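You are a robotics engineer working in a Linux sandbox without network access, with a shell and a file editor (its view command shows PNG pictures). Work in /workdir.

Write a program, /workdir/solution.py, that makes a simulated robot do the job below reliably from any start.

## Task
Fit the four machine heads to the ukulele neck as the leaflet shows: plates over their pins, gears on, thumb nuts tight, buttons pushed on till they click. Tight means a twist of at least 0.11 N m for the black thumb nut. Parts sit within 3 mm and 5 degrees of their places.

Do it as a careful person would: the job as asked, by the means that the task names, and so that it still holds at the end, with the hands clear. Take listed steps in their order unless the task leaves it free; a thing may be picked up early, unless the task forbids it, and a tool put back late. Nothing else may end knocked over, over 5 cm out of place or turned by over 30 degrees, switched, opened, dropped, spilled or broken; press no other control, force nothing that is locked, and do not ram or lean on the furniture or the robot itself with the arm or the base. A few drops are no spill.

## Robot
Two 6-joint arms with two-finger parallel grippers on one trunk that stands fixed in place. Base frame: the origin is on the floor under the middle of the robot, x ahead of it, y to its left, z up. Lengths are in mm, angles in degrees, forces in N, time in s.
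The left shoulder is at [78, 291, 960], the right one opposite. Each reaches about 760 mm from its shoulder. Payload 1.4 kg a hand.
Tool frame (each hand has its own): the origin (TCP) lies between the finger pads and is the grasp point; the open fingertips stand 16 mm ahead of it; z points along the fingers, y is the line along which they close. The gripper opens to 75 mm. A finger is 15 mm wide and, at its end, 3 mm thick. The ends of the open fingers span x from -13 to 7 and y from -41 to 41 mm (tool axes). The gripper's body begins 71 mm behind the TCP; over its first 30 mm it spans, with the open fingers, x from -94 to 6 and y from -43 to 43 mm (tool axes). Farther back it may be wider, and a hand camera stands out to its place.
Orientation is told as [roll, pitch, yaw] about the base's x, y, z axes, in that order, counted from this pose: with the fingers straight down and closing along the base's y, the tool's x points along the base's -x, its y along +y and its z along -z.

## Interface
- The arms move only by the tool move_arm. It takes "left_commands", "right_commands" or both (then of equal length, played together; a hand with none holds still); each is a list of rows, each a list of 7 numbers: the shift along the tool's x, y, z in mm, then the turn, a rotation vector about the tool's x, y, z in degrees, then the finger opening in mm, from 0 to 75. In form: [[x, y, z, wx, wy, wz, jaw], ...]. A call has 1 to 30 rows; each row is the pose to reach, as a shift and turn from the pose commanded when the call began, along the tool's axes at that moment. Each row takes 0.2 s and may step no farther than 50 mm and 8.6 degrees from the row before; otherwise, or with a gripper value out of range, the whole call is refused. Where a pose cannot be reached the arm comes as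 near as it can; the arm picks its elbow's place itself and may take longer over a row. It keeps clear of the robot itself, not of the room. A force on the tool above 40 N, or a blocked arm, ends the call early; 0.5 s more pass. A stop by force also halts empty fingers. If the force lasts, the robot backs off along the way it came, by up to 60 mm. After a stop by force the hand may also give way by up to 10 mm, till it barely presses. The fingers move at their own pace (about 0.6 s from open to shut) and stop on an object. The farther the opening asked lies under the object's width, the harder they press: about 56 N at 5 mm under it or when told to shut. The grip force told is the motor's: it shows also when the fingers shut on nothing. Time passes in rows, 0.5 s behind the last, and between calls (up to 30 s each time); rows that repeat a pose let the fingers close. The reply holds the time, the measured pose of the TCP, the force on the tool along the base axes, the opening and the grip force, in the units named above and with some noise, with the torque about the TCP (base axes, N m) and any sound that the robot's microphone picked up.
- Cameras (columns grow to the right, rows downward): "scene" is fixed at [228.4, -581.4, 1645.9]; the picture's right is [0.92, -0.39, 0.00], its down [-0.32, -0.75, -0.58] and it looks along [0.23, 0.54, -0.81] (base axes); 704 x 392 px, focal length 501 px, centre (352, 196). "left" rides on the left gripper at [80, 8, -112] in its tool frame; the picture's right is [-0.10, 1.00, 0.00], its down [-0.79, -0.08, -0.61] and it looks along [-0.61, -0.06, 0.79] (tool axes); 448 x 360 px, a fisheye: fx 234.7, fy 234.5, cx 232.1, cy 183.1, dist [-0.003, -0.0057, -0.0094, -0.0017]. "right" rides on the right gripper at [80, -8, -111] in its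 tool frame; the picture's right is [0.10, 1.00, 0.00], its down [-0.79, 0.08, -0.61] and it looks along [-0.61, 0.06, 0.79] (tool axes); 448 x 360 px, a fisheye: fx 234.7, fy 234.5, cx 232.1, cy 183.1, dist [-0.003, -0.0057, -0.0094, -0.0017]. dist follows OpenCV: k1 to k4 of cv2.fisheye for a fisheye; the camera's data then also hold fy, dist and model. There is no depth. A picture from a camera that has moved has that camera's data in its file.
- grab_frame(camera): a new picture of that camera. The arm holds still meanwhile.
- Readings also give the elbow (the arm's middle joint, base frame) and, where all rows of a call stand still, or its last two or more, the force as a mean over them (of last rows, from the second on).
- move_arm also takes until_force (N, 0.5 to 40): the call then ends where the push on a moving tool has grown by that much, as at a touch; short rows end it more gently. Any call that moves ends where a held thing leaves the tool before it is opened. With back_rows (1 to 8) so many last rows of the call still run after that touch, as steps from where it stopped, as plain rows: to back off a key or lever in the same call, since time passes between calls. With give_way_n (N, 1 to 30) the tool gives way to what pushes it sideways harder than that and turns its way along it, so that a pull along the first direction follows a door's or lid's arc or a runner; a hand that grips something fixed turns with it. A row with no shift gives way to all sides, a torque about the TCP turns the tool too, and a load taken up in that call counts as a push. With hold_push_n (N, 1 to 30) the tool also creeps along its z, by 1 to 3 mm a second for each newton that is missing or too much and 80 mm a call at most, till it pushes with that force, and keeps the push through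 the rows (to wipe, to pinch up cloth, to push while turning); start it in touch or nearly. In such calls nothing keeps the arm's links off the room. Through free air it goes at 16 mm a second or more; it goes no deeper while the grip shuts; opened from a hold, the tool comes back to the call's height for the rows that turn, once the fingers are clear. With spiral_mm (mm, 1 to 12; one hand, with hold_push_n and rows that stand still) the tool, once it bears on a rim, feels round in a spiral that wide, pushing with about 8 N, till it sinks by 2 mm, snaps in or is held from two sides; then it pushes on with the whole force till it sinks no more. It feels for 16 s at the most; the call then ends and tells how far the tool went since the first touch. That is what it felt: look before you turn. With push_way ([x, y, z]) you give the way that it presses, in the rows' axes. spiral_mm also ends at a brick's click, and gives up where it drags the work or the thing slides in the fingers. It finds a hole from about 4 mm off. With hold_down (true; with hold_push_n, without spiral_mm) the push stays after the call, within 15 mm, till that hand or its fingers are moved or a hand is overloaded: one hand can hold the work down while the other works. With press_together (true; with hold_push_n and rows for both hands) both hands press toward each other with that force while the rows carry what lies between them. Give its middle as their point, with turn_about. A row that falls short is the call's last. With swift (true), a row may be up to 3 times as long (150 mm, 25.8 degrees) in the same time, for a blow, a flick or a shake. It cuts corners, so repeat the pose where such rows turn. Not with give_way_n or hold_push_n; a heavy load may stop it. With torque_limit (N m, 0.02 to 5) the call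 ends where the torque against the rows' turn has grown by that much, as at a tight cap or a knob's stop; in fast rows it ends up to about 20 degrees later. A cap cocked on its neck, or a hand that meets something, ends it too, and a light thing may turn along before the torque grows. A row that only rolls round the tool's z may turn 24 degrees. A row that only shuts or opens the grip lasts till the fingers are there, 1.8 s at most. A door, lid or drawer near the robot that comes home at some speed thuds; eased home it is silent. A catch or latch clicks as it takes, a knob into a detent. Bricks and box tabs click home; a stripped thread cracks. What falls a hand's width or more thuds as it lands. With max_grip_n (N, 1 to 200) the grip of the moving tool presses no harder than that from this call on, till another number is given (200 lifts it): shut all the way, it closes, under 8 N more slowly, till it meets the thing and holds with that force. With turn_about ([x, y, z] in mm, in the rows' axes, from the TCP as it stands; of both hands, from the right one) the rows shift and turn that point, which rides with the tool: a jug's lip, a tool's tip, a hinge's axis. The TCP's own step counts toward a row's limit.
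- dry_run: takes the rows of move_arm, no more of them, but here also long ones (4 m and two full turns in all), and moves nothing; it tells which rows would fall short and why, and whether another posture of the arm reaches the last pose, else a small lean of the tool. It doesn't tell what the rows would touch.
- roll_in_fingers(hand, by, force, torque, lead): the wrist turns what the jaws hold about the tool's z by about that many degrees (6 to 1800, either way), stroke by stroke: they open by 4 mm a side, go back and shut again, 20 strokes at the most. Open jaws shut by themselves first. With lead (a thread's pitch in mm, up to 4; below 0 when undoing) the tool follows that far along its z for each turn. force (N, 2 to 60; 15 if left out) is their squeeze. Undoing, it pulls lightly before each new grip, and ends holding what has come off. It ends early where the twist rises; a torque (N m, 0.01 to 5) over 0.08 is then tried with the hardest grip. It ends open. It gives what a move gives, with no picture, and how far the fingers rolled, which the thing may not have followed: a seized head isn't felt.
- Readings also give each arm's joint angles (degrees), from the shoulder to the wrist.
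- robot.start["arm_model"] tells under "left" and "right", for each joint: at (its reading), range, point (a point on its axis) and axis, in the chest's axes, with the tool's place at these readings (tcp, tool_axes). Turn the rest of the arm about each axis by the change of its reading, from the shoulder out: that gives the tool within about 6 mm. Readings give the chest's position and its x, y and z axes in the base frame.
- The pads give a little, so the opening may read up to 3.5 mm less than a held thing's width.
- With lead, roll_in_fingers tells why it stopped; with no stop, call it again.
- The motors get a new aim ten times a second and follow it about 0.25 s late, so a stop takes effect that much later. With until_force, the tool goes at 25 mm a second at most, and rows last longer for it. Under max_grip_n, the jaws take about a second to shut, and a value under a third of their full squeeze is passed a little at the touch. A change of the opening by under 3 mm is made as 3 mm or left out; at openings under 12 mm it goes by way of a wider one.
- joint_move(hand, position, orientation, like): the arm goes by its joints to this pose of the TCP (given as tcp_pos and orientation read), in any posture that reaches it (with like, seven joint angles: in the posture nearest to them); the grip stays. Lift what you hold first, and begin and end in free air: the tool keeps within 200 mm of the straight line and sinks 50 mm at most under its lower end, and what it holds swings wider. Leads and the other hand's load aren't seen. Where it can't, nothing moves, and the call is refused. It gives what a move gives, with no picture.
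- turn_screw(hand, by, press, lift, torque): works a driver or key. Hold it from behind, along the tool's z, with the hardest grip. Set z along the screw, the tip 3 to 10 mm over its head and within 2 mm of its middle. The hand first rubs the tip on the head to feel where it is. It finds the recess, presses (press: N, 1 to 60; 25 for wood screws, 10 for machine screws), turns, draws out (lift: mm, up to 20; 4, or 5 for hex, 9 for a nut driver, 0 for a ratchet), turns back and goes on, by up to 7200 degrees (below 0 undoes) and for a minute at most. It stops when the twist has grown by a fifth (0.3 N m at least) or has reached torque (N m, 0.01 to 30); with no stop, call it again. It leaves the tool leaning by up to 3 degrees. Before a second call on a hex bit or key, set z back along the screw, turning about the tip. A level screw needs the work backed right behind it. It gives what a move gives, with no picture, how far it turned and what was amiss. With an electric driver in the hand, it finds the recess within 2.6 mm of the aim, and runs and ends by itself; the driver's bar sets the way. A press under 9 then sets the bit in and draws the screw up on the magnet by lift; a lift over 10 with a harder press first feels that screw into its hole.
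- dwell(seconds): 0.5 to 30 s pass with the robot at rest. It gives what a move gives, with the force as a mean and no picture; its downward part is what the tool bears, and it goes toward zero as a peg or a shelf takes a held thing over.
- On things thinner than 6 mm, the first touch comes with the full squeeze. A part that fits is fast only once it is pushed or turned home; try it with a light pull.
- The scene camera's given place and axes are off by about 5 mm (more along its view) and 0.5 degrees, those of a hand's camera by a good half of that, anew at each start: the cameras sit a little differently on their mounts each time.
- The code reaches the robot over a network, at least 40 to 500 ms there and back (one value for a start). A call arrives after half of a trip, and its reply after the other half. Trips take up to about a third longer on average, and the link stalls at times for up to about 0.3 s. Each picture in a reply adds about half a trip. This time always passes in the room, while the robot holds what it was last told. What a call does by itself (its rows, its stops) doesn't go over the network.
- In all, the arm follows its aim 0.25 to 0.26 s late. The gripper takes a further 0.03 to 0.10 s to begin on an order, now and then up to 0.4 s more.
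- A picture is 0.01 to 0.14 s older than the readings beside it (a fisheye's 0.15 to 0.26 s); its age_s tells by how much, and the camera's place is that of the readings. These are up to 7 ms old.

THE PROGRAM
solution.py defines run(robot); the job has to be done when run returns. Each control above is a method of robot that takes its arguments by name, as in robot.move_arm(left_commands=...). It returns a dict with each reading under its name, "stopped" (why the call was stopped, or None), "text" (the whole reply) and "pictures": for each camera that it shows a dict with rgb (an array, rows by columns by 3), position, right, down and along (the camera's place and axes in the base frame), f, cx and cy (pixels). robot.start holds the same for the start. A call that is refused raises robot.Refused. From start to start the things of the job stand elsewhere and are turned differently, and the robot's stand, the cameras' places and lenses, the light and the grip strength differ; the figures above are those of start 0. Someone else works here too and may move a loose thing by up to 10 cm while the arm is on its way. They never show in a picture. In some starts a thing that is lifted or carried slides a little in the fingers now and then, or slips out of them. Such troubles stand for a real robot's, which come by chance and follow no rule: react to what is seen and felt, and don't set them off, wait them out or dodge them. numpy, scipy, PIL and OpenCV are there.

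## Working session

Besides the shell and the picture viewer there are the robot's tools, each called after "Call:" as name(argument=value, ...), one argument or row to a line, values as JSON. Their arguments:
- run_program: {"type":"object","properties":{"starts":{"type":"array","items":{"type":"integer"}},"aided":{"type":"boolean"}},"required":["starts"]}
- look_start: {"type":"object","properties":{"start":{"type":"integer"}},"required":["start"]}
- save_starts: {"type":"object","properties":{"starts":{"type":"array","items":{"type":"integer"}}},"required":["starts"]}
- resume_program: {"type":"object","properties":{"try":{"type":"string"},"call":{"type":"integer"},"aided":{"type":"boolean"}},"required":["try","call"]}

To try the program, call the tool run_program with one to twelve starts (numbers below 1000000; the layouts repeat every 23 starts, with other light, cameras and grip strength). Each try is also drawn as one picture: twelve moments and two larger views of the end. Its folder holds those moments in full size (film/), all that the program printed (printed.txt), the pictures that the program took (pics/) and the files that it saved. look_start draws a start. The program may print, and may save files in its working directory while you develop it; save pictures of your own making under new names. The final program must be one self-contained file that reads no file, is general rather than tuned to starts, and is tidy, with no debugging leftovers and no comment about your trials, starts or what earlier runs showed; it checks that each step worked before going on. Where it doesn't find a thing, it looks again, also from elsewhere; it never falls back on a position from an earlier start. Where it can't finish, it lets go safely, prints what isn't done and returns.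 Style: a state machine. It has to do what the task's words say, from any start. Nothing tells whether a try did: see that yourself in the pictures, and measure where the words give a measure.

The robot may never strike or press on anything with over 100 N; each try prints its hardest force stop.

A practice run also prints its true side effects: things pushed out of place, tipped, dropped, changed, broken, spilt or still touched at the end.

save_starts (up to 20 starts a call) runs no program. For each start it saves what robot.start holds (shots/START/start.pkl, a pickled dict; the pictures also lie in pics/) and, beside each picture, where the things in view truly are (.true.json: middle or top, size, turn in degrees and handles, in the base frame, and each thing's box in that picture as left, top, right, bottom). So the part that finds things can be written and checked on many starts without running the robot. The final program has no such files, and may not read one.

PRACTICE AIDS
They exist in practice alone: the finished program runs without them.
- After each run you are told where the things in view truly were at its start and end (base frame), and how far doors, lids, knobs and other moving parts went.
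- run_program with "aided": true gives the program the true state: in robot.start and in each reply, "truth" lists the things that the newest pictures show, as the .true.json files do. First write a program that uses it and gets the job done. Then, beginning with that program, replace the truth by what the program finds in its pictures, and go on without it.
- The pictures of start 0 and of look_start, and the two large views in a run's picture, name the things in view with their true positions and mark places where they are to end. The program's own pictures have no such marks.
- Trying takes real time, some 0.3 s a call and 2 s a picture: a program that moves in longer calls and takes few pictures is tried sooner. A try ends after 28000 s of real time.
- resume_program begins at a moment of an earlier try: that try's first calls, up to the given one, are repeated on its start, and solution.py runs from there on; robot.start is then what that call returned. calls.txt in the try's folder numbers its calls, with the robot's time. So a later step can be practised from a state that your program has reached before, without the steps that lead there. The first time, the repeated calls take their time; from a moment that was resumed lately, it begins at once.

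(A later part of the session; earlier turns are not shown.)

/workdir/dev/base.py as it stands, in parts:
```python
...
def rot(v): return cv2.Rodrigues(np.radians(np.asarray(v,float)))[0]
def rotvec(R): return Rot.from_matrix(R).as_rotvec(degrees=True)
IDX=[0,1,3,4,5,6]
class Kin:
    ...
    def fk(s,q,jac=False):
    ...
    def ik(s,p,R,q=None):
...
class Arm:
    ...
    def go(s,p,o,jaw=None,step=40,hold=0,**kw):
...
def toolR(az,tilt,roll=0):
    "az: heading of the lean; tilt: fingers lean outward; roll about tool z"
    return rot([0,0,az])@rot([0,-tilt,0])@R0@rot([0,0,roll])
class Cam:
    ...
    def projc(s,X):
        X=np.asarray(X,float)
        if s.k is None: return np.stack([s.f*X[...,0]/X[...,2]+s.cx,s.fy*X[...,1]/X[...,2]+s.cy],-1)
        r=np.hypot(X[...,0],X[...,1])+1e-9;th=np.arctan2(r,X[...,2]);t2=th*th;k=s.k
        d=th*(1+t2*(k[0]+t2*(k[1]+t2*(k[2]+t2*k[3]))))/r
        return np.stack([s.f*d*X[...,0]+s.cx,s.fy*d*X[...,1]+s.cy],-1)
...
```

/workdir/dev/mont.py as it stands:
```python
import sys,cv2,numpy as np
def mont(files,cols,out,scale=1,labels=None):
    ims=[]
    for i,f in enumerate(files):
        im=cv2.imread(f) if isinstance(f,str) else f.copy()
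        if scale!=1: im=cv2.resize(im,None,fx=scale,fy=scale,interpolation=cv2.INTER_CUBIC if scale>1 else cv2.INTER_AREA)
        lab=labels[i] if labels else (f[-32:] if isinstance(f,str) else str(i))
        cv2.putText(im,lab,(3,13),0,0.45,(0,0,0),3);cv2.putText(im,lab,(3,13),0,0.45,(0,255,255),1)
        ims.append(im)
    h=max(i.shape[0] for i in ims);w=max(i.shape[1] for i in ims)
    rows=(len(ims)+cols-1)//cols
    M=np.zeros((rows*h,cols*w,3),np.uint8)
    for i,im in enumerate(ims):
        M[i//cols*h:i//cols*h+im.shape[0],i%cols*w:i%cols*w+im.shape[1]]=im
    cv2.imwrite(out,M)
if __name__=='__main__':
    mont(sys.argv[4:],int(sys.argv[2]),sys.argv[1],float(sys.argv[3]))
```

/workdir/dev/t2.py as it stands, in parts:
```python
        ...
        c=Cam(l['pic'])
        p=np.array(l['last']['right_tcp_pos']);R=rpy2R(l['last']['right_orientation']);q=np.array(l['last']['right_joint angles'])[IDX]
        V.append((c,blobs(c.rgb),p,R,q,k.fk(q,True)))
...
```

```bash
cd /workdir; sed -n '/STEP/,$p' runs/006_start3/printed.txt | head -36 | sed -e 's/right cmd//' -e 's/\[  0. -10.  30.\] got//' -e 's/gap.*None//' | cut -c1-150; grep -v STEP runs/006_start3/printed.txt | sed -n 2,37p | sed 's/.*None//' | awk -F'] ' '{print $2}' | tr -d '[]' | python3 -c "
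import sys,numpy as np
a=np.loadtxt(sys.stdin);print(abs(a).mean(0),abs(a).max(0),a.mean(0))"
cat dev/base.py > solution.py; cat >> solution.py <<'E'
def run(robot):
    R=Arm(robot,'right'); L=Arm(robot,'left')
    log=[]
    def g(a,tag):
        r=robot.grab_frame(camera=a.side); log.append(dict(tag=tag,last={k:v for k,v in a.last.items() if k!='truth'},pic=r['pictures'][a.side],truth=r.get('truth'),side=a.side))
    L.go([230,400,980],[0,0,0])
    R.go([400,90,870],toolR(45,10,0))
    q0=R.k.ik(R.cp,R.cR,R.q())[0]
    g(R,'0')
    for j in range(6):
        for s in (1,-1,1,-1):
            q=q0.copy();q[j]+=s*4
            R.go(*R.k.fk(q))
            R.go(*R.k.fk(q0),hold=1);g(R,(j,s))
    for j,amp in enumerate([8,5,8,15,20,50]):
        for s in (1,-1):
            q=q0.copy();q[j]+=s*amp
            R.go(*R.k.fk(q),hold=1);g(R,('b',j,s))
    pickle.dump((robot.start,log),open('log.pkl','wb'))
E
```

```text
STEP
[399.0, -49.0, 852.6] [36.4, 37.5, 0.0, 83.0, 49.3, 91.1, 5.8] [-1.0, -0.8, 0.7]
[399.1, -49.0, 852.6] [36.4, 37.5, 0.0, 83.0, 49.3, 91.1, 5.8] [-0.7, -0.3, -0.2]
[399.1, -49.0, 852.6] [36.4, 37.5, 0.0, 83.0, 49.3, 91.1, 5.8] [-0.8, -0.5, -0.1]
 [401. -50. 850.]  [400.  -48.4 852.3] [-0.1, -10.4, 30.4] F [-0.5, -0.6, -0.1]  [36.3 37.7 82.7 49.3 91.1  5.8] [ 0.2 -0.4  0.2 -0.1  0.1 -0.2]
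 [402. -50. 850.]  [401.1 -48.3 851.7] [-0.1, -10.4, 30.4] F [-1.8, -0.5, -1.1]  [36.3 37.9 82.5 49.3 91.1  5.8] [ 0.3 -0.4  0.3 -0.2  0.1 -0.1]
 [403. -50. 850.]  [402.2 -48.4 852.3] [-0.1, -10.4, 30.3] F [-1.1, -0.4, 0.5]  [36.2 38.1 82.1 49.5 91.1  5.8] [ 0.3 -0.4  0.2 -0.1  0.1 -0. ]
 [404. -50. 850.]  [402.3 -48.4 852.4] [-0.1, -10.4, 30.3] F [-0.2, -0.7, -1.1]  [36.2 38.1 82.1 49.5 91.1  5.8] [ 0.4 -0.6  0.5 -0.3  0.1  0.1]
 [405. -50. 850.]  [403.4 -48.1 851.7] [-0.1, -10.4, 30.2] F [-0.3, 0.1, -1.0]  [36.1 38.3 81.8 49.5 91.1  5.8] [ 0.4 -0.6  0.5 -0.4  0.1  0.1]
 [406. -50. 850.]  [404.4 -48.1 851.8] [-0.1, -10.4, 30.2] F [-0.7, -0.3, -0.3]  [36.  38.6 81.4 49.7 91.1  5.7] [ 0.3 -0.5  0.4 -0.3  0.1  0.1]
 [405. -50. 850.]  [404.4 -48.1 851.9] [-0.1, -10.4, 30.2] F [-0.1, -1.0, 0.2]  [36.  38.6 81.4 49.7 91.1  5.7] [ 0.2 -0.3  0.1 -0.2  0.1  0. ]
 [404. -50. 850.]  [404.2 -47.7 851.8] [-0.1, -10.4, 30.2] F [-1.0, 0.1, 0.6]  [36.1 38.6 81.4 49.7 91.1  5.8] [ 0.3 -0.1 -0.2 -0.1  0.1  0.1]
 [403. -50. 850.]  [403.2 -48.5 850.6] [-0.1, -10.2, 30.2] F [0.2, 0.4, 1.2]  [36.1 38.5 81.7 49.7 91.1  5.8] [ 0.2 -0.  -0.2  0.   0.1 -0. ]
 [402. -50. 850.]  [401.7 -50.2 849.1] [-0.1, -9.8, 30.2] F [1.2, -0.6, 0.9]  [36.  38.5 82.  49.7 91.1  5.8] [ 0.   0.2 -0.2  0.2  0.1 -0.1]
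 [401. -50. 850.]  [399.7 -50.3 848. ] [-0.2, -9.6, 30.3] F [0.4, 0.5, -0.1]  [36.2 38.5 82.5 49.5 91.1  5.8] [ 0.1  0.3  0.   0.1  0.1 -0.2]
 [400. -50. 850.]  [399.  -50.4 848.5] [-0.2, -9.6, 30.3] F [0.5, 0.4, 0.3]  [36.2 38.2 82.7 49.5 91.1  5.8] [ 0.1  0.2 -0.1  0.2  0.  -0.2]
 [399. -50. 850.]  [398.3 -50.1 848. ] [-0.2, -9.6, 30.3] F [0.1, 0.3, -0.4]  [36.3 38.2 82.8 49.4 91.2  5.9] [ 0.1  0.4 -0.3  0.2  0.1 -0.2]
 [398. -50. 850.]  [397.2 -50.4 849.1] [-0.1, -9.6, 30.2] F [0.8, 0.6, 0.2]  [36.3 37.8 83.3 49.3 91.2  6. ] [ 0.   0.2 -0.1  0.2  0.1 -0.2]
 [397. -50. 850.]  [396.6 -50.7 848.7] [-0.1, -9.6, 30.2] F [0.0, -0.2, -0.7]  [36.4 37.8 83.5 49.2 91.2  6. ] [ 0.   0.3 -0.1  0.2  0.1 -0.3]
 [397. -49. 850.]  [395.9 -49.8 848.2] [-0.1, -9.6, 30.2] F [1.4, -0.3, -0.3]  [36.5 37.8 83.5 49.2 91.2  6.2] [ 0.   0.2  0.1  0.2  0.1 -0.2]
 [397. -48. 850.]  [395.6 -49.3 848.4] [-0.1, -9.6, 30.2] F [0.1, -0.5, -0.3]  [36.6 37.8 83.5 49.2 91.2  6.3] [ 0.   0.1  0.3  0.1  0.1 -0.2]
 [397. -47. 850.]  [395.3 -48.3 848.6] [-0.1, -9.6, 30.2] F [-0.9, -0.6, -0.2]  [36.7 37.8 83.4 49.2 91.2  6.4] [ 0.  -0.   0.4 -0.   0.  -0.2]
 [397. -46. 850.]  [395.3 -47.3 849.1] [-0.1, -9.8, 30.2] F [-0.6, -0.7, -0.4]  [36.8 37.8 83.3 49.2 91.2  6.5] [ 0.  -0.2  0.5 -0.1  0.  -0.2]
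 [397. -45. 850.]  [396.2 -45.4 850.1] [0.0, -10.0, 30.2] F [-0.6, 0.3, 0.3]  [36.9 37.8 83.  49.2 91.2  6.6] [ 0.  -0.3  0.4 -0.2  0.  -0.2]
 [397. -44. 850.]  [396.2 -44.  851.3] [0.0, -10.2, 30.2] F [-0.6, 0.3, -0.4]  [37.  37.8 82.8 49.3 91.2  6.8] [-0.  -0.4  0.5 -0.2 -0.  -0.1]
 [397. -45. 850.]  [396.4 -44.1 851.3] [0.0, -10.2, 30.1] F [-0.5, -1.3, 0.5]  [37.  37.8 82.8 49.2 91.2  6.8] [ 0.1 -0.3  0.2 -0.2  0.   0. ]
 [397. -46. 850.]  [397.2 -45.  851.2] [0.0, -10.2, 30.0] F [0.3, -1.0, 0.6]  [36.8 37.8 82.8 49.3 91.2  6.7] [ 0.  -0.2  0.  -0.   0.   0. ]
 [397. -47. 850.]  [397.  -44.8 851.3] [0.0, -10.2, 30.0] F [0.6, 0.2, 1.5]  [36.9 37.8 82.8 49.2 91.2  6.7] [ 0.2 -0.  -0.2 -0.   0.   0.1]
 [397. -48. 850.]  [395.8 -46.2 849.6] [0.0, -9.9, 30.0] F [-0.4, -0.3, 0.1]  [36.8 37.8 83.2 49.2 91.2  6.7] [ 0.2  0.1 -0.   0.1  0.1  0.2]
 [397. -49. 850.]  [396.1 -46.7 849.6] [0.0, -9.9, 30.0] F [0.7, 0.3, 0.3]  [36.8 37.8 83.2 49.2 91.2  6.6] [ 0.3  0.2 -0.2  0.2  0.1  0.2]
 [397. -50. 850.]  [394.9 -47.8 849. ] [0.0, -9.7, 30.0] F [0.6, 1.0, 1.4]  [36.7 37.7 83.5 49.1 91.2  6.6] [ 0.3  0.2 -0.2  0.1  0.1  0.3]
 [397. -51. 850.]  [394.7 -49.4 848.8] [-0.1, -9.7, 30.1] F [-0.2, 0.4, -0.5]  [36.6 37.5 83.8 49.1 91.2  6.5] [ 0.3  0.2 -0.1  0.2  0.1  0.3]
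 [397. -52. 850.]  [395.7 -50.8 848.5] [-0.1, -9.6, 30.1] F [-0.5, 0.6, 0.1]  [36.4 37.5 83.9 49.  91.2  6.2] [ 0.2  0.3 -0.2  0.2  0.1  0.1]
 [397. -53. 850.]  [394.8 -51.5 848.7] [-0.1, -9.6, 30.1] F [0.5, 0.7, -0.1]  [36.4 37.3 84.2 48.9 91.2  6.2] [ 0.4  0.2 -0.1  0.2  0.2  0.2]
 [397. -53. 851.]  [394.9 -51.6 849. ] [-0.1, -9.7, 30.1] F [0.6, 0.0, -0.7]  [36.4 37.3 84.2 48.9 91.2  6.2] [0.4 0.3 0.  0.  0.2 0.2]
 [397. -53. 852.]  [395.1 -51.5 849.4] [-0.1, -9.7, 30.1] F [-0.6, -0.4, 0.2]  [36.4 37.3 84.2 49.  91.2  6.2] [ 0.4  0.4  0.1 -0.1  0.2  0.2]
[0.17777778 0.41666667 0.37777778 0.44722222 0.23333333 0.25833333] [0.4 1.  1.1 5.3 0.5 0.6] [ 0.05       -0.09444444  0.11666667 -0.18611111  0.02222222 -0.03611111]
```

Call:
run_program(
  starts=[3],
  aided=true,
)

```text
start 3: the program ran to its end; ended at 83 s after 95 calls; force stops 0; side effects: none; picture: runs/007_start3/film.png
truly, at the start (base frame, mm): machine head middle [406.0, -42.0, 746.0], turned -55.0 degrees; brass gear middle [400.0, 129.0, 744.0], turned 0.0 degrees; machine head middle [376.0, -141.0, 746.0], turned -90.0 degrees; brass gear middle [558.0, 210.0, 744.0], turned -89.0 degrees; machine head middle [384.0, -223.0, 746.0], turned -87.0 degrees; brass gear middle [390.0, 210.0, 744.0], turned -102.0 degrees; machine head middle [422.0, -307.0, 746.0], turned -124.0 degrees; brass gear middle [624.0, 241.0, 744.0], turned 13.0 degrees; black thumb nut middle [329.0, 214.0, 745.0], turned 167.0 degrees; tuning button middle [300.0, 161.0, 744.0], turned -77.0 degrees; black thumb nut middle [507.0, 192.0, 745.0], turned 100.0 degrees; tuning button middle [286.0, 101.0, 744.0], turned -103.0 degrees; black thumb nut middle [386.0, 39.0, 745.0], turned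 -121.0 degrees; tuning button middle [277.0, 16.0, 744.0], turned -83.0 degrees; black thumb nut middle [453.0, -133.0, 745.0], turned -9.0 degrees; tuning button middle [281.0, -68.0, 744.0], turned -82.0 degrees
truly, at the end (base frame, mm): machine head middle [406.0, -42.0, 746.0], turned -55.0 degrees; brass gear middle [400.0, 129.0, 744.0], turned 0.0 degrees; machine head middle [376.0, -141.0, 746.0], turned -90.0 degrees; brass gear middle [558.0, 210.0, 744.0], turned -89.0 degrees; machine head middle [384.0, -223.0, 746.0], turned -87.0 degrees; brass gear middle [390.0, 210.0, 744.0], turned -102.0 degrees; machine head middle [422.0, -307.0, 746.0], turned -124.0 degrees; brass gear middle [624.0, 241.0, 744.0], turned 13.0 degrees; black thumb nut middle [329.0, 214.0, 745.0], turned 167.0 degrees; tuning button middle [300.0, 161.0, 744.0], turned -77.0 degrees; black thumb nut middle [507.0, 192.0, 745.0], turned 100.0 degrees; tuning button middle [286.0, 101.0, 744.0], turned -103.0 degrees; black thumb nut middle [386.0, 39.0, 745.0], turned -121.0 degrees; tuning button middle [277.0, 16.0, 744.0], turned -83.0 degrees; black thumb nut middle [453.0, -133.0, 745.0], turned -9.0 degrees; tuning button middle [281.0, -68.0, 744.0], turned -82.0 degrees
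] [ 0.4 -0.9  0.1] got [ 299.8 -152.8 1028.1] [0.3, -1.0, 0.3] F [-0.6, 0.2, -0.3] gap 75.1 t 59.9 None [27.5 10.5 81.9 86.5 90.2 27.2] [ 0.   0.1 -0.2 -0.   0.1 -0.2]
right cmd [ 276.3 -121.4 1027.9] [ 0.4 -0.9  8.1] got [ 278.2 -120.9 1028.7] [0.4, -1.0, 7.9] F [0.5, 0.8, 1.4] gap 75.1 t 61.4 None [35.3 10.7 81.6 86.7 90.1 27.4] [-0.2  0.3 -0.6  0.2  0.   0. ]
right cmd [ 317.2 -187.9 1027.9] [ 0.4 -0.9 -7.9] got [ 316.4 -188.3 1029.3] [0.4, -1.3, -7.5] F [-0.6, 0.0, -0.7] gap 75.1 t 63.1 None [19.6 10.  82.2 86.5 90.2 27.1] [ 0.1 -0.4  0.1 -0.   0.1 -0.3]
right cmd [ 303.5 -150.9 1005. ] [-1.9  3.5  0. ] got [ 304.2 -151.9 1007.2] [-1.7, 3.1, -0.1] F [0.3, 0.2, 0.6] gap 75.1 t 64.9 None [27.2 15.  82.1 86.5 90.1 27.3] [-0.3 -0.3 -0.1  0.   0.  -0.1]
right cmd [ 293.  -156.4 1050.3] [ 2.7 -5.3 -0. ] got [ 294.4 -156.3 1049.7] [2.6, -5.1, -0.2] F [0.0, 0.7, -0.1] gap 75.1 t 66.6 None [27.3  5.8 81.8 86.6 90.  27.4] [-0.2  0.4 -0.3  0.1 -0.1  0. ]
right cmd [ 273.6 -166.5 1000.2] [-3.3  6.2 -0.1] got [ 274.9 -166.  1003.1] [-2.9, 5.8, 0.0] F [-0.3, 0.0, 1.6] gap 75.1 t 68.3 None [27.4 10.2 89.6 86.7 89.9 27.3] [-0.1 -0.2 -0.6  0.2 -0.2 -0.1]
right cmd [ 321.  -141.8 1059.3] [ 4.1 -8.  -0.2] got [ 323.1 -141.5 1059.7] [4.1, -8.3, -0.2] F [0.3, -0.6, -0.6] gap 75.1 t 70.1 None [27.5 10.5 73.9 86.3 90.2 27.4] [ 0.   0.1 -0.2 -0.2  0.1  0. ]
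UNREACHABLE [ 244.8139964  -181.41852356 1045.1654907 ] [-7. 12. -1.] [27. 11. 79. 88. 90. 27.] 91.5253967934625
right cmd [ 355.5 -123.9 1027.1] [  7.4 -14.2  -0.8] got [ 356.3 -123.6 1028.8] [7.4, -14.3, -0.9] F [0.5, 0.0, 0.9] gap 75.1 t 72.2 None [27.5 10.6 81.5 71.9 90.1 27.4] [ 0.   0.2 -0.6  0.4  0.   0. ]
right cmd [ 325.9 -204.8 1031.1] [-17.5 -10.    1.5] got [ 326.1 -202.5 1031.1] [-17.2, -9.9, 1.8] F [2.1, 1.3, 1.7] gap 75.1 t 74.3 None [ 27.7  10.5  82.   86.4 109.7  27.2] [ 0.2  0.1 -0.1 -0.1 -0.4 -0.2]
right cmd [ 273.2 -103.9 1044.8] [18.3  8.1  1.6] got [ 312.  -173.  1031.5] [-6.6, -5.4, 0.6] F [0.0, -0.8, -0.8] gap 75.1 t 75.9 None [27.6 10.4 80.9 86.9 98.3 27.2] [ 0.1  0.  -1.2  0.4 28.2 -0.2]
right cmd [ 314.8 -119.4 1028.4] [  0.9  -0.3 -49.9] got [ 353.  -194.7 1034.9] [-4.9, -27.5, -48.7] F [0.3, -0.3, -0.1] gap 75.1 t 78.6 None [ 27.1   9.8  81.2  87.1 117.8  76.6] [-0.4 -0.6 -0.9  0.6 27.7 -0.8]
right cmd [ 314.9 -186.9 1027.9] [-0.4 -0.9 50.1] got [ 352.  -253.8 1061. ] [-26.7, 8.9, 47.4] F [0.4, 1.0, 0.7] gap 75.1 t 82.5 None [ 27.3  10.7  80.4  87.3 118.  -22.6] [-0.2  0.3 -1.7  0.8 27.9  0. ]
```

```bash
cd /workdir; cat > dev/t3.py <<'E'
import sys;sys.path.insert(0,'dev')
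from base import *
from scipy.optimize import least_squares
np.set_printoptions(suppress=True,precision=2,linewidth=170)
start,log=pickle.load(open(f'runs/007_start3/log.pkl','rb'))
k=Kin(start,'right')
c0=Cam(log[0]['pic'])
# true pose of the first view
T=[t for t in json.load(open(f'shots/3/pics/000_right.true.json'))['things'] if 'box' in t and t['name']!='machine head']
X=np.array([t['centre'] for t in T]);uv=np.array([[(t['box'][0]+t['box'][2])/2,(t['box'][1]+t['box'][3])/2] for t in T])
r=least_squares(lambda x:(c0.projc((X-c0.t-x[3:])@(rot(x[:3])@c0.R))-uv).ravel(),np.zeros(6));x0=r.x;print(x0)
def pose(c,p,y): return p+y[3:]+rot(y[:3])@(c.t-p),rot(y[:3])@c.R
p0=np.array(log[0]['last']['right_tcp_pos'])
y0=np.r_[x0[:3],c0.t+x0[3:]-p0-rot(x0[:3])@(c0.t-p0)]
G=np.stack(np.meshgrid(np.arange(-14,15.),np.arange(-14,15.),[0]),-1)[:,:,0]*1.5
def patch(c,t,R,P):
    uv=c.projc((P+G-t)@R).astype(np.float32)
    return cv2.remap(cv2.cvtColor(c.rgb,cv2.COLOR_RGB2GRAY).astype(np.float32),uv[...,0],uv[...,1],cv2.INTER_LINEAR)
t,R=pose(c0,p0,y0);ref=[patch(c0,t,R,P) for P in X]
y=y0
for l in log:
    c=Cam(l['pic']);p=np.array(l['last']['right_tcp_pos']);q=np.array(l['last']['right_joint angles'])[IDX]
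    y=y0.copy()
    for it in range(3):
        t,R=pose(c,p,y);XX=[];U=[]
        for P,rf in zip(X,ref):
            W=np.eye(2,3,dtype=np.float32)
            try: cc,W=cv2.findTransformECC(rf,patch(c,t,R,P),W,cv2.MOTION_TRANSLATION,(3,50,1e-4),None,5 if it==0 else 1)
            except: continue
            if cc>.85: XX.append(P);U.append(c.projc((P+np.r_[W[:,2]*1.5,0]-t)@R))
        if len(XX)<4:break
        XX=np.array(XX);U=np.array(U)
        def f(y):
            t,R=pose(c,p,y);return (c.projc((XX-t)@R)-U).ravel()
        r=least_squares(f,y,loss='soft_l1',f_scale=.3);y=r.x
    print(l['tag'],q,y-y0,len(XX),np.median(abs(r.fun)).round(2))
print(y0)
E
python3 dev/t3.py 2>&1 | tail -40
```

```text
[-0.64  3.21 -2.95  7.61 -1.46  5.14]
0 [27.5 10.4 82.1 86.6 90.1 27.4] [ 0.  0. -0. -0. -0. -0.] 12 0.0
(0, 1) [27.7 10.4 82.2 86.6 90.1 27.2] [ 0.03 -0.03  0.2  -0.35  0.72  0.15] 12 0.05
(0, -1) [27.3 10.4 82.1 86.5 90.1 27.3] [ 0.19  0.1  -0.07  0.62 -1.71 -0.49] 12 0.06
(0, 1) [27.7 10.3 82.2 86.6 90.1 27.2] [ 0.03 -0.04  0.17 -0.34  0.78  0.32] 12 0.03
(0, -1) [27.3 10.3 82.1 86.5 90.1 27.4] [ 0.19  0.1  -0.08  0.59 -1.4  -0.78] 12 0.04
(1, 1) [27.3 10.7 81.9 86.5 90.1 27.3] [ 0.1   0.1  -0.1   0.57 -1.03 -0.39] 12 0.04
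(1, -1) [27.3 10.  82.3 86.5 90.1 27.3] [ 0.21 -0.01 -0.09  0.54 -1.16 -0.3 ] 12 0.03
(1, 1) [27.2 10.5 82.2 86.6 90.1 27.4] [ 0.1   0.03 -0.07  0.18 -0.9  -0.51] 12 0.05
(1, -1) [27.5  9.9 82.3 86.5 90.1 27.4] [ 0.15  0.06 -0.07  0.67 -1.36 -0.36] 12 0.04
(2, 1) [27.4 10.1 82.7 86.5 90.1 27.3] [ 0.12  0.12 -0.06  0.33 -0.96 -0.35] 12 0.04
(2, -1) [27.5 10.3 81.8 86.6 90.1 27.4] [ 0.11  0.04 -0.05  0.12 -1.18 -0.31] 12 0.04
(2, 1) [27.5 10.4 82.3 86.6 90.1 27.4] [ 0.04  0.06 -0.09  0.25 -0.22  0.16] 12 0.04
(2, -1) [27.3 10.4 81.9 86.5 90.1 27.4] [ 0.14  0.05 -0.03  0.31 -1.   -0.37] 12 0.03
(3, 1) [27.5 10.4 81.9 86.5 90.1 27.4] [ 0.1   0.05  0.01  0.21 -0.79 -0.29] 12 0.04
(3, -1) [27.5 10.5 81.8 86.6 90.1 27.3] [ 0.12  0.05 -0.01  0.56 -0.94 -0.12] 12 0.04
(3, 1) [27.5 10.5 81.8 86.6 90.1 27.3] [ 0.1   0.07 -0.    0.54 -0.96  0.05] 12 0.04
(3, -1) [27.5 10.5 81.8 86.6 90.1 27.4] [ 0.09  0.06  0.01  0.34 -0.86  0.14] 12 0.04
(4, 1) [27.6 10.5 81.8 86.5 90.5 27.4] [ 0.07  0.04 -0.05  0.41 -1.25 -0.42] 12 0.05
(4, -1) [27.6 10.6 81.6 86.6 90.  27.4] [ 0.28 -0.02 -0.01  0.31 -0.71 -0.58] 12 0.04
(4, 1) [27.5 10.5 81.6 86.6 90.5 27.4] [ 0.13 -0.03  0.04  0.5  -0.87 -0.87] 12 0.03
(4, -1) [27.5 10.5 81.6 86.6 90.  27.2] [ 0.14 -0.08 -0.01 -0.28 -0.46 -0.62] 12 0.05
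(5, 1) [27.6 10.5 81.9 86.5 90.2 27.6] [ 0.16  0.11 -0.05  0.82 -0.84 -0.21] 12 0.05
(5, -1) [27.3 10.5 81.9 86.6 90.1 27.1] [ 0.13  0.09  0.09  0.21 -1.21 -0.29] 12 0.06
(5, 1) [27.6 10.5 82.  86.6 90.2 27.8] [ 0.12  0.07 -0.29  0.05 -0.74 -0.58] 12 0.04
(5, -1) [27.5 10.5 81.9 86.5 90.2 27.2] [ 0.13  0.06  0.01  0.14 -0.72 -0.74] 12 0.05
('b', 0, 1) [35.3 10.7 81.6 86.7 90.1 27.4] [-0.51  0.06 -0.19  1.33 -1.99 -0.34] 9 0.06
('b', 0, -1) [19.6 10.  82.2 86.5 90.2 27.1] [ 0.79  0.05  0.19 -0.54  1.15 -0.6 ] 12 0.05
('b', 1, 1) [27.2 15.  82.1 86.5 90.1 27.3] [-0.02 -0.14 -0.2   1.99 -0.66  0.73] 12 0.05
('b', 1, -1) [27.3  5.8 81.8 86.6 90.  27.4] [ 0.21  0.34  0.26 -0.5  -0.84 -1.2 ] 12 0.04
('b', 2, 1) [27.4 10.2 89.6 86.7 89.9 27.3] [-0.05 -0.3  -0.1   1.78  0.3   0.67] 12 0.05
('b', 2, -1) [27.5 10.5 73.9 86.3 90.2 27.4] [ 0.36  0.42  0.17 -0.83 -1.89 -2.04] 12 0.03
('b', 3, 1) [27.5 10.5 73.9 86.3 90.2 27.4] [ 0.36  0.39  0.16 -1.03 -1.89 -2.17] 12 0.03
('b', 3, -1) [27.5 10.6 81.5 71.9 90.1 27.4] [ 0.49  0.51  0.49 -1.27 -2.89 -3.92] 10 0.05
('b', 4, 1) [ 27.7  10.5  82.   86.4 109.7  27.2] [ 0.74 -0.59  0.38 -1.    0.75 -2.5 ] 7 0.07
('b', 4, -1) [27.6 10.4 80.9 86.9 98.3 27.2] [ 0.43 -0.29  0.14 -0.37 -0.18 -1.77] 12 0.03
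('b', 5, 1) [ 27.1   9.8  81.2  87.1 117.8  76.6] [0. 0. 0. 0. 0. 0.] 1 0.03
('b', 5, -1) [ 27.3  10.7  80.4  87.3 118.  -22.6] [  1.74  -0.14   0.37   0.7   -1.15 -11.03] 6 0.04
[-0.64  3.21 -2.95  1.62 -6.77  0.66]
```

```bash
cd /workdir; cat >> dev/base.py <<'E'
def feasible(a,p,R):
    q=a.q()
    for f in np.linspace(0,1,10)[1:]:
        q,e=a.k.ik(a.cp+(p-a.cp)*f,a.cR@rot(rotvec(a.cR.T@R)*f),q)
        if e>0.5 or q[3]>86: return False
    return True
E
cat dev/base.py > solution.py; cat >> solution.py <<'E'
def run(robot):
    R=Arm(robot,'right'); L=Arm(robot,'left')
    log=[]
    def g(a,tag):
        r=robot.grab_frame(camera=a.side); log.append(dict(tag=tag,last={k:v for k,v in a.last.items() if k!='truth'},pic=r['pictures'][a.side],truth=r.get('truth'),side=a.side))
    def go(a,p,Rr,tag=None,**kw):
        p=np.array(p,float)
        if not feasible(a,p,Rr): print('skip',p,tag); return
        a.go(p,Rr,hold=1,**kw)
        if tag: g(a,tag)
    go(L,[230,400,980],toolR(0,0))
    go(R,[330,-200,900],toolR(0,0))
    H=np.array([452,-125,780.])
    for az,tilt,ahead,z in [(0,0,10,860),(0,0,15,830),(0,20,25,830),(0,35,30,830),(30,35,45,825),(60,35,55,825),(60,15,40,825),(90,10,45,825),(90,30,60,825),(100,45,75,825),(90,0,40,825),(45,0,30,825),(0,0,20,830),(-45,0,30,830),(-75,0,40,830),(-75,20,55,825),(-60,35,55,825),(-30,30,40,825),(0,0,0,880)]:
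        d=rot([0,0,az])[:,0]
        go(R,[*(H+d*ahead)[:2],z],toolR(az,tilt),('neck',az,tilt))
    for nm,P in (('plate',[323,-253,740]),('button',[268,-97,740])):
        go(R,[P[0],P[1],850],toolR(0,0))
        for az,tilt,ahead,z in [(0,0,15,775),(0,-20,5,775),(0,30,30,775),(45,30,30,775),(90,30,30,775),(90,0,20,775),(120,0,20,775),(140,20,20,775),(140,35,20,775),(90,0,20,775),(0,0,20,775),(-45,30,30,775),(-70,30,30,775),(-70,0,20,775),(0,0,0,850)]:
            d=rot([0,0,az])[:,0]
            go(R,[*(P+d*ahead)[:2],z],toolR(az,tilt),(nm,az,tilt))
    go(R,[330,-50,900],toolR(0,0),jaw=0); g(R,'shut')
    go(L,[330,200,960],toolR(-45,20))
    go(L,[330,70,985],toolR(-90,30)); g(L,'fing'); 
    go(L,[380,30,985],toolR(-90,30)); 
    go(R,[330,-50,900],toolR(0,0),jaw=30); g(L,'fing');g(R,'30')
    go(R,[330,-50,900],toolR(0,0),jaw=75); g(L,'fing');g(R,'75')
    pickle.dump((robot.start,log),open('log.pkl','wb'))
E
sed -i 's/    go(L,\[380,30,985\],toolR(-90,30)); //' solution.py
```

```text
(no output)
```

Call:
run_program(
  starts=[19],
)

```text
start 19: the program ran to its end; ended at 115 s after 107 calls; force stops 0; side effects: none; picture: runs/008_start19/film.png
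truly, at the start (base frame, mm): machine head middle [323.0, -178.0, 746.0], turned -82.0 degrees; brass gear middle [412.0, 90.0, 744.0], turned -113.0 degrees; machine head middle [323.0, -253.0, 746.0], turned -98.0 degrees; brass gear middle [214.0, -155.0, 744.0], turned -109.0 degrees; machine head middle [276.0, -319.0, 746.0], turned -95.0 degrees; brass gear middle [513.0, -129.0, 744.0], turned -168.0 degrees; machine head middle [333.0, -395.0, 746.0], turned -84.0 degrees; brass gear middle [348.0, -41.0, 744.0], turned -107.0 degrees; black thumb nut middle [341.0, 26.0, 745.0], turned -152.0 degrees; tuning button middle [355.0, 80.0, 744.0], turned -70.0 degrees; black thumb nut middle [305.0, 108.0, 745.0], turned -61.0 degrees; tuning button middle [276.0, 23.0, 744.0], turned -108.0 degrees; black thumb nut middle [372.0, -113.0, 745.0], turned 151.0 degrees; tuning button middle [271.0, -33.0, 744.0], turned -85.0 degrees; black thumb nut middle [516.0, 94.0, 745.0], turned 51.0 degrees; tuning button middle [268.0, -97.0, 744.0], turned -68.0 degrees
truly, at the end (base frame, mm): machine head middle [323.0, -178.0, 746.0], turned -82.0 degrees; brass gear middle [412.0, 90.0, 744.0], turned -113.0 degrees; machine head middle [323.0, -253.0, 746.0], turned -98.0 degrees; brass gear middle [214.0, -155.0, 744.0], turned -109.0 degrees; machine head middle [276.0, -319.0, 746.0], turned -95.0 degrees; machine head middle [333.0, -395.0, 746.0], turned -84.0 degrees; brass gear middle [348.0, -41.0, 744.0], turned -107.0 degrees; black thumb nut middle [341.0, 26.0, 745.0], turned -152.0 degrees; tuning button middle [355.0, 80.0, 744.0], turned -70.0 degrees; black thumb nut middle [305.0, 108.0, 745.0], turned -61.0 degrees; tuning button middle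 [276.0, 23.0, 744.0], turned -108.0 degrees; black thumb nut middle [372.0, -113.0, 745.0], turned 151.0 degrees; tuning button middle [271.0, -33.0, 744.0], turned -85.0 degrees; black thumb nut middle [516.0, 94.0, 745.0], turned 51.0 degrees; tuning button middle [268.0, -97.0, 744.0], turned -68.0 degrees; lamp jewel middle [302.0, 180.0, 751.0], turned -90.0 degrees
 -21.7  17.7  -8.   71.8]
right cmd [252.7 -84.1 775. ] [  0. -20. 140.] got [274.6 -82.  778.6] [10.1, -11.0, 48.1] F [1.3, 1.1, -0.6] gap 75.0 t 90.8 None [ 40.4  24.8 124.2  21.5  78.6  -7.8] [-4.8  2.5 -4.1 -9.7  8.5 87.3]
right cmd [252.7 -84.1 775. ] [  0. -35. 140.] got [274.9 -81.  778.5] [10.9, -26.1, 45.5] F [-0.3, -0.1, -0.2] gap 75.0 t 92.4 None [ 39.   16.3 140.6  -1.7  76.3  -6. ] [  2.2 -10.4  16.  -39.5  20.2 100. ]
right cmd [268. -77. 775.] [ 0.  0. 90.] got [279.7 -96.  778.2] [0.4, 12.8, 1.5] F [-1.0, -0.6, 0.4] gap 75.0 t 95.2 None [ 34.4  38.5 105.7  46.5  82.8  32.3] [-17.7   8.  -10.5  13.3  -7.2  70.2]
right cmd [288. -97. 775.] [0. 0. 0.] got [ 261.9 -118.4  780.6] [-13.5, 0.4, -88.2] F [0.1, -0.1, -0.4] gap 75.0 t 98.8 None [ 29.6  23.5 128.4  39.9  83.4 117.1] [-7.2 -7.2 12.4  6.6 -6.6 80.3]
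right cmd [ 289.2 -118.2  775. ] [  0. -30. -45.] got [ 261.9 -118.4  780.6] [-13.5, 0.4, -88.2] F [0.4, -0.4, -0.7] gap 75.0 t 100.0 None [ 29.6  23.5 128.4  39.9  83.4 117.1] [-17.7   0.3  -0.2  10.4 -36.6  24.4]
skip [ 278.2606043  -125.19077862  775.        ] ('button', -70, 30)
right cmd [ 274.8 -115.8  775. ] [  0.   0. -70.] got [ 262.8 -119.8  780.9] [-13.5, 1.3, -89.6] F [0.7, 0.7, -0.2] gap 75.0 t 101.3 None [ 28.8  23.  129.2  39.1  82.5 117.5] [-3.1  3.4 -4.9 12.9 -7.5 15.6]
right cmd [268. -97. 850.] [0. 0. 0.] got [ 281.8 -103.1  855.8] [-3.1, 13.0, -21.0] F [-0.5, -1.2, 0.6] gap 75.0 t 104.3 None [ 30.5  26.4 104.7  59.5  81.8  50.3] [-8.4  8.3 -9.5 11.8 -8.2 11.4]
right cmd [330. -50. 900.] [0. 0. 0.] got [364.6 -78.7 889.5] [-2.7, 13.0, -20.1] F [-2.6, -2.1, -1.4] gap 0.0 t 106.1 None [27.7 42.2 71.  77.6 82.2 46.8] [-10.9  11.8 -13.1  12.2  -7.8   8.2]
left cmd [330. 200. 960.] [ -0. -20. -45.] got [327.3 202.4 959.1] [-0.2, -19.5, -44.6] F [0.3, 0.0, 0.6] gap 75.0 t 108.7 None [ 18.7  -4.7 113.5  53.6  81.5 -24.6] [-0.2 -0.2  0.4  0.3  0.1  0.1]
left cmd [330.  70. 985.] [  0. -30. -90.] got [330.2  71.8 983.2] [0.2, -29.9, -89.9] F [-1.8, 1.1, -1.0] gap 75.0 t 110.8 None [ 34.2   6.7  97.7  57.5  65.8 -51.6] [-0.2 -0.3  0.8 -0.5  0.2  0.1]
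right cmd [330. -50. 900.] [0. 0. 0.] got [364.6 -78.4 889.1] [-2.7, 13.1, -20.1] F [-1.7, -0.1, -0.1] gap 30.0 t 112.4 None [27.8 42.3 71.  77.6 82.2 46.8] [-10.8  11.9 -13.2  12.2  -7.8   8.2]
right cmd [330. -50. 900.] [0. 0. 0.] got [365.4 -78.4 889.4] [-2.8, 13.1, -20.2] F [-0.6, 0.7, -0.1] gap 75.0 t 114.3 None [27.7 42.6 70.5 77.9 82.2 46.8] [-10.9  12.2 -13.7  12.5  -7.8   8.2]
```

```bash
cd /workdir; python3 - <<'E'
import sys;sys.path.insert(0,'dev')
from base import *
from mont import mont
start,log=pickle.load(open('runs/008_start19/log.pkl','rb'))
base=set(log[0]['last'])
for i,l in enumerate(log):
    ex={k:l['last'][k] for k in set(l['last'])-base}
    print(i,l['tag'],l['last'][l['side']+'_tcp_pos'],l['last'][l['side']+'_orientation'],ex if ex else '')
ims=[l['pic']['rgb'][40:220,110:350,::-1][::-1,::-1] for l in log if l['tag'][0]=='neck']
mont([ims[i] for i in (1,3,5,7,9,10,13,15,16)],3,'out/m.png',2.4)
E
```

```text
0 ('neck', 0, 0) [461.3, -125.4, 861.9] [0.5, -0.3, 0.1] 
1 ('neck', 0, 0) [467.6, -123.6, 833.7] [0.5, -0.3, 0.0] 
2 ('neck', 0, 20) [477.3, -125.3, 827.8] [0.1, -19.4, 0.0] 
3 ('neck', 0, 35) [482.0, -125.0, 827.8] [0.1, -34.5, -0.2] 
4 ('neck', 30, 35) [488.8, -101.7, 825.9] [-0.1, -35.0, 29.8] 
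5 ('neck', 60, 35) [479.3, -77.1, 826.0] [-0.3, -35.1, 60.0] 
6 ('neck', 60, 15) [472.6, -92.0, 826.9] [0.0, -15.2, 59.8] 
7 ('neck', 90, 10) [453.3, -82.0, 826.0] [-0.1, -10.1, 89.4] 
8 ('neck', 90, 30) [451.4, -64.6, 822.8] [0.5, -29.4, 89.6] 
9 ('neck', 100, 45) [440.3, -50.3, 827.5] [-0.7, -44.8, 100.5] 
10 ('neck', 90, 0) [451.4, -85.5, 825.9] [-0.2, -0.3, 90.0] 
11 ('neck', 45, 0) [472.5, -101.1, 826.1] [-0.1, -0.4, 45.7] 
12 ('neck', 0, 0) [470.3, -125.0, 826.7] [-0.1, 0.4, 0.6] 
13 ('neck', -45, 0) [472.8, -145.8, 828.1] [-0.3, 0.1, -44.6] 
14 ('neck', -75, 0) [461.5, -163.6, 827.7] [-0.4, 0.0, -74.5] 
15 ('neck', -75, 20) [465.9, -178.8, 825.5] [0.3, -19.6, -75.1] 
16 ('neck', -60, 35) [480.5, -172.6, 827.7] [0.1, -34.6, -60.5] 
17 ('neck', -30, 30) [486.2, -145.9, 823.1] [-0.2, -30.2, -30.5] 
18 ('neck', 0, 0) [451.0, -124.9, 881.1] [-0.2, -0.1, -0.1] 
19 ('plate', 0, 0) [339.6, -252.5, 777.6] [-0.4, -0.4, -0.1] 
20 ('plate', 0, -20) [327.6, -252.3, 775.7] [-0.2, 19.5, -0.1] 
21 ('plate', 0, 30) [352.6, -253.1, 773.7] [0.1, -29.4, 0.2] 
22 ('plate', 45, 30) [344.3, -232.1, 775.8] [-0.3, -30.0, 44.8] 
23 ('plate', 90, 30) [322.2, -223.8, 775.3] [-0.2, -29.7, 89.9] 
24 ('plate', 90, 0) [323.1, -232.8, 775.9] [-0.2, -0.3, 90.0] 
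25 ('plate', 120, 0) [312.0, -236.9, 774.4] [0.2, -0.1, 119.5] 
26 ('plate', 90, 0) [322.7, -232.4, 775.7] [-0.4, -0.2, 90.6] 
27 ('plate', 0, 0) [343.0, -253.4, 775.5] [0.1, -0.2, 0.7] 
28 ('plate', -45, 30) [343.7, -275.3, 773.8] [-0.3, -29.7, -44.8] 
29 ('plate', -70, 30) [332.3, -280.7, 775.8] [0.1, -29.5, -69.8] 
30 ('plate', -70, 0) [329.5, -271.7, 775.7] [0.3, -0.3, -70.0] 
31 ('plate', 0, 0) [322.6, -253.2, 849.6] [0.0, 0.1, -0.3] 
32 ('button', 0, 0) [282.7, -95.2, 778.2] [0.5, 0.0, 0.0] 
33 ('button', 0, -20) [272.9, -97.2, 776.1] [-0.2, 19.5, 0.0] 
34 ('button', 0, 30) [291.4, -97.4, 773.6] [-0.1, -16.5, 0.1] {'right hand out of reach, approached as far as the arm can': "row 6 (row 6: the arm would meet the robot's body; short by 3.0 mm and 6.0 degrees)"}
35 ('button', 45, 30) [290.2, -96.7, 774.4] [0.0, -16.7, 0.4] {'right hand out of reach, approached as far as the arm can': "row 1 (row 1: the arm would meet the robot's body; short by 3.0 mm and 7.0 degrees)"}
36 ('button', 90, 30) [290.2, -96.7, 774.4] [0.0, -16.7, 0.4] {'right hand out of reach, approached as far as the arm can': "row 1 (row 1: the arm would meet the robot's body; short by 4.0 mm and 8.0 degrees)"}
37 ('button', 90, 0) [280.9, -96.4, 778.7] [0.2, 12.4, 1.0] 
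38 ('button', 120, 0) [279.6, -86.4, 778.5] [6.6, 11.0, 31.1] 
39 ('button', 140, 20) [274.6, -82.0, 778.6] [10.1, -11.0, 48.1] 
40 ('button', 140, 35) [274.9, -81.0, 778.5] [10.9, -26.1, 45.5] 
41 ('button', 90, 0) [279.7, -96.0, 778.2] [0.4, 12.8, 1.5] 
42 ('button', 0, 0) [261.9, -118.4, 780.6] [-13.5, 0.4, -88.2] 
43 ('button', -45, 30) [261.9, -118.4, 780.6] [-13.5, 0.4, -88.2] {'right hand out of reach, approached as far as the arm can': 'row 1 (row 1: joint 6 at its end (1 is at the shoulder); short by 4.0 mm and 8.0 degrees)'}
44 ('button', -70, 0) [262.8, -119.8, 780.9] [-13.5, 1.3, -89.6] {'right hand out of reach, approached as far as the arm can': 'row 1 (row 1: joint 6 at its end (1 is at the shoulder); short by 3.0 mm and 6.0 degrees)'}
45 ('button', 0, 0) [281.8, -103.1, 855.8] [-3.1, 13.0, -21.0] 
46 shut [364.6, -78.7, 889.5] [-2.7, 13.0, -20.1] 
47 fing [330.2, 71.8, 983.2] [0.2, -29.9, -89.9] {"left joints allow a turn about the tool's z of": [60.0, -180.0]}
48 fing [330.2, 71.8, 983.2] [0.2, -29.9, -89.9] {"left joints allow a turn about the tool's z of": [60.0, -180.0]}
49 30 [364.6, -78.4, 889.1] [-2.7, 13.1, -20.1] {'right_mean force': [-1.01, -0.48, -0.32], 'left_mean force': [-0.45, 0.21, -0.55]}
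50 fing [330.2, 71.8, 983.2] [0.2, -29.9, -89.9] {"left joints allow a turn about the tool's z of": [60.0, -180.0]}
51 75 [365.4, -78.4, 889.4] [-2.8, 13.1, -20.2] {'right_mean force': [-0.78, -0.07, -0.15], 'left_mean force': [-0.45, 0.36, -0.41]}
```

View /workdir/out/m.png

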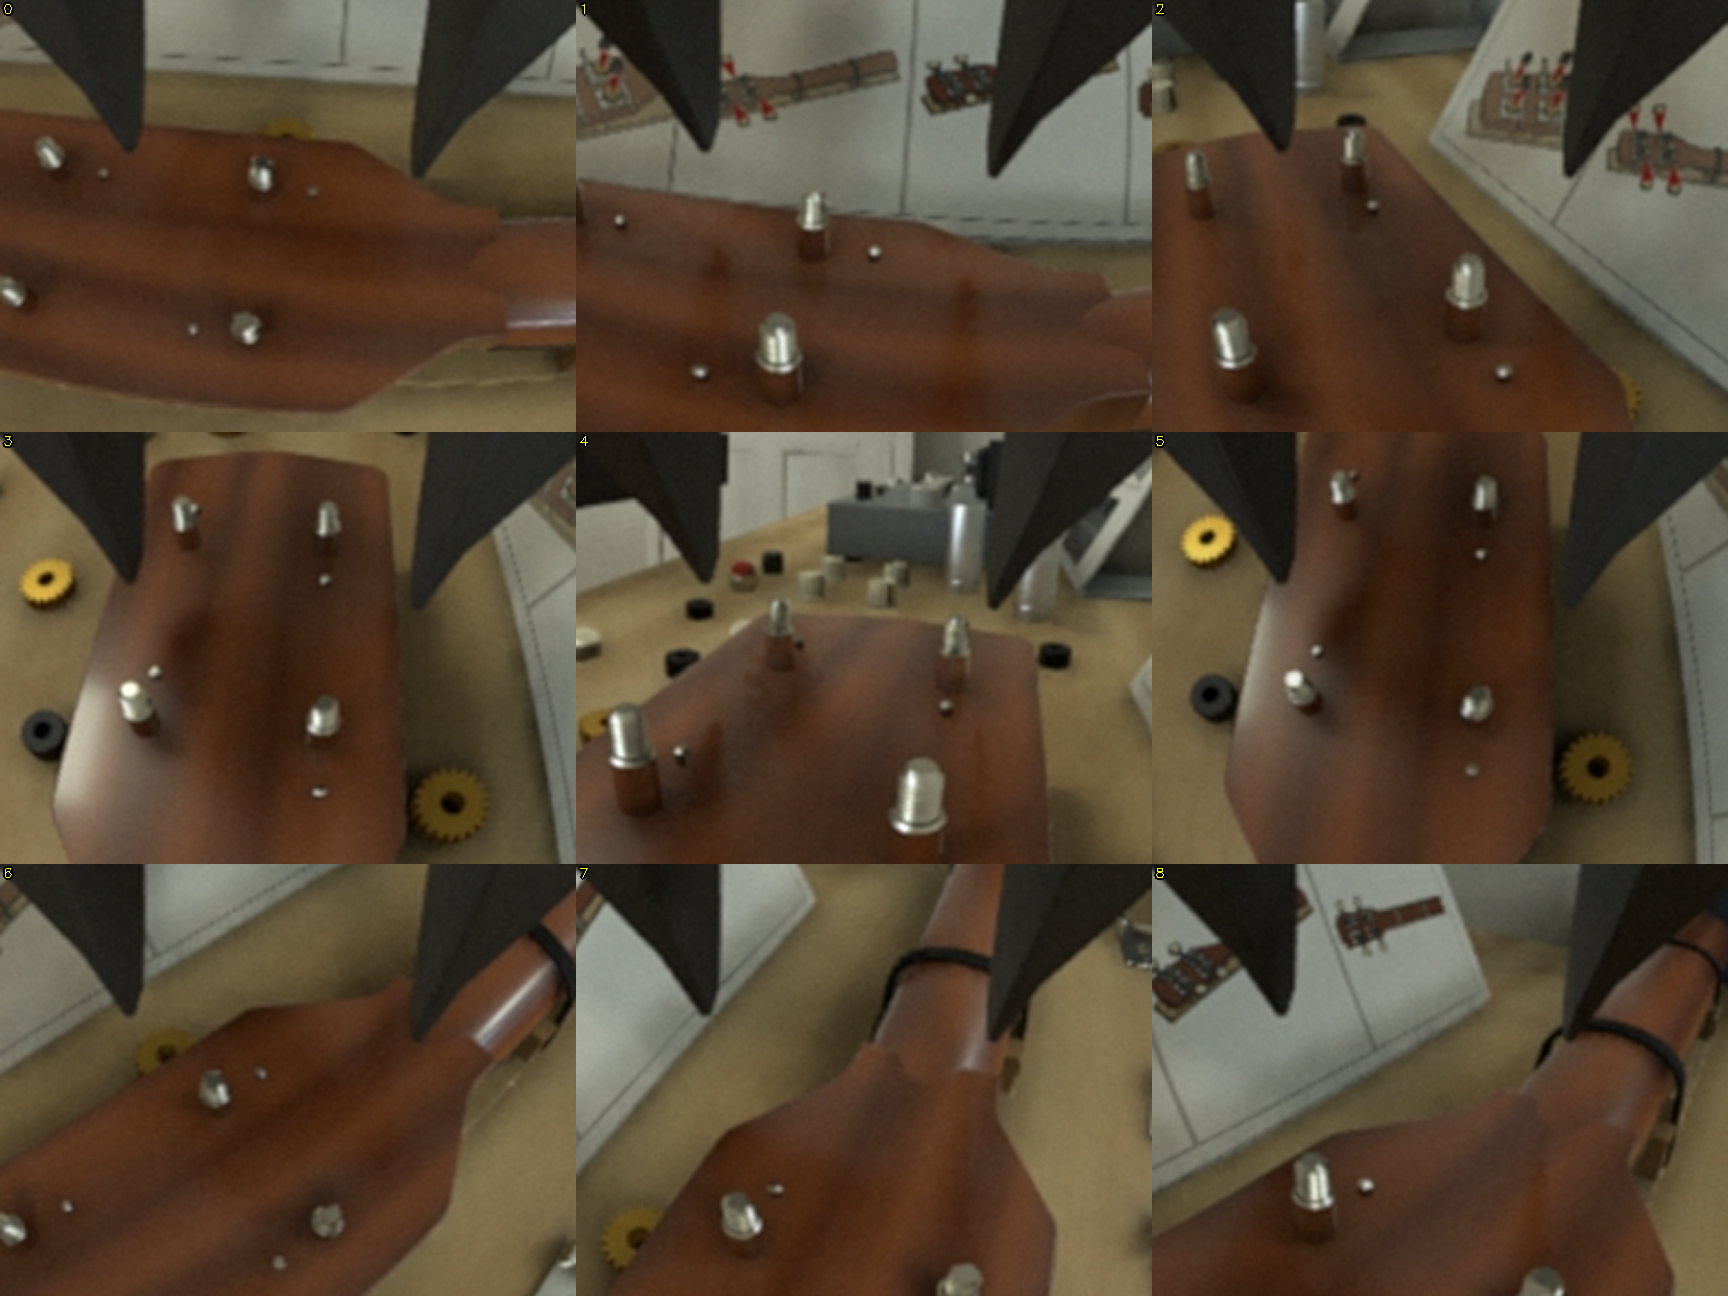

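```bash
cd /workdir; python3 - <<'E'
import sys;sys.path.insert(0,'dev')
from base import *
from mont import mont
start,log=pickle.load(open('runs/008_start19/log.pkl','rb'))
ims=[log[i]['pic']['rgb'][75:195,160:300,::-1][::-1,::-1] for i in (20,21,23,25,29)]
mont(ims,5,'out/m1.png',2.4)
a=cv2.imread('out/m1.png')
ims=[log[i]['pic']['rgb'][0:210,60:400,::-1][::-1,::-1] for i in (47,48,50)]
mont(ims,3,'out/m2.png',1.647)
b=cv2.imread('out/m2.png')
w=min(a.shape[1],b.shape[1])
cv2.imwrite('out/m.png',np.vstack([a[:,:w],b[:,:w]]))
E
```

```text
(no output)
```

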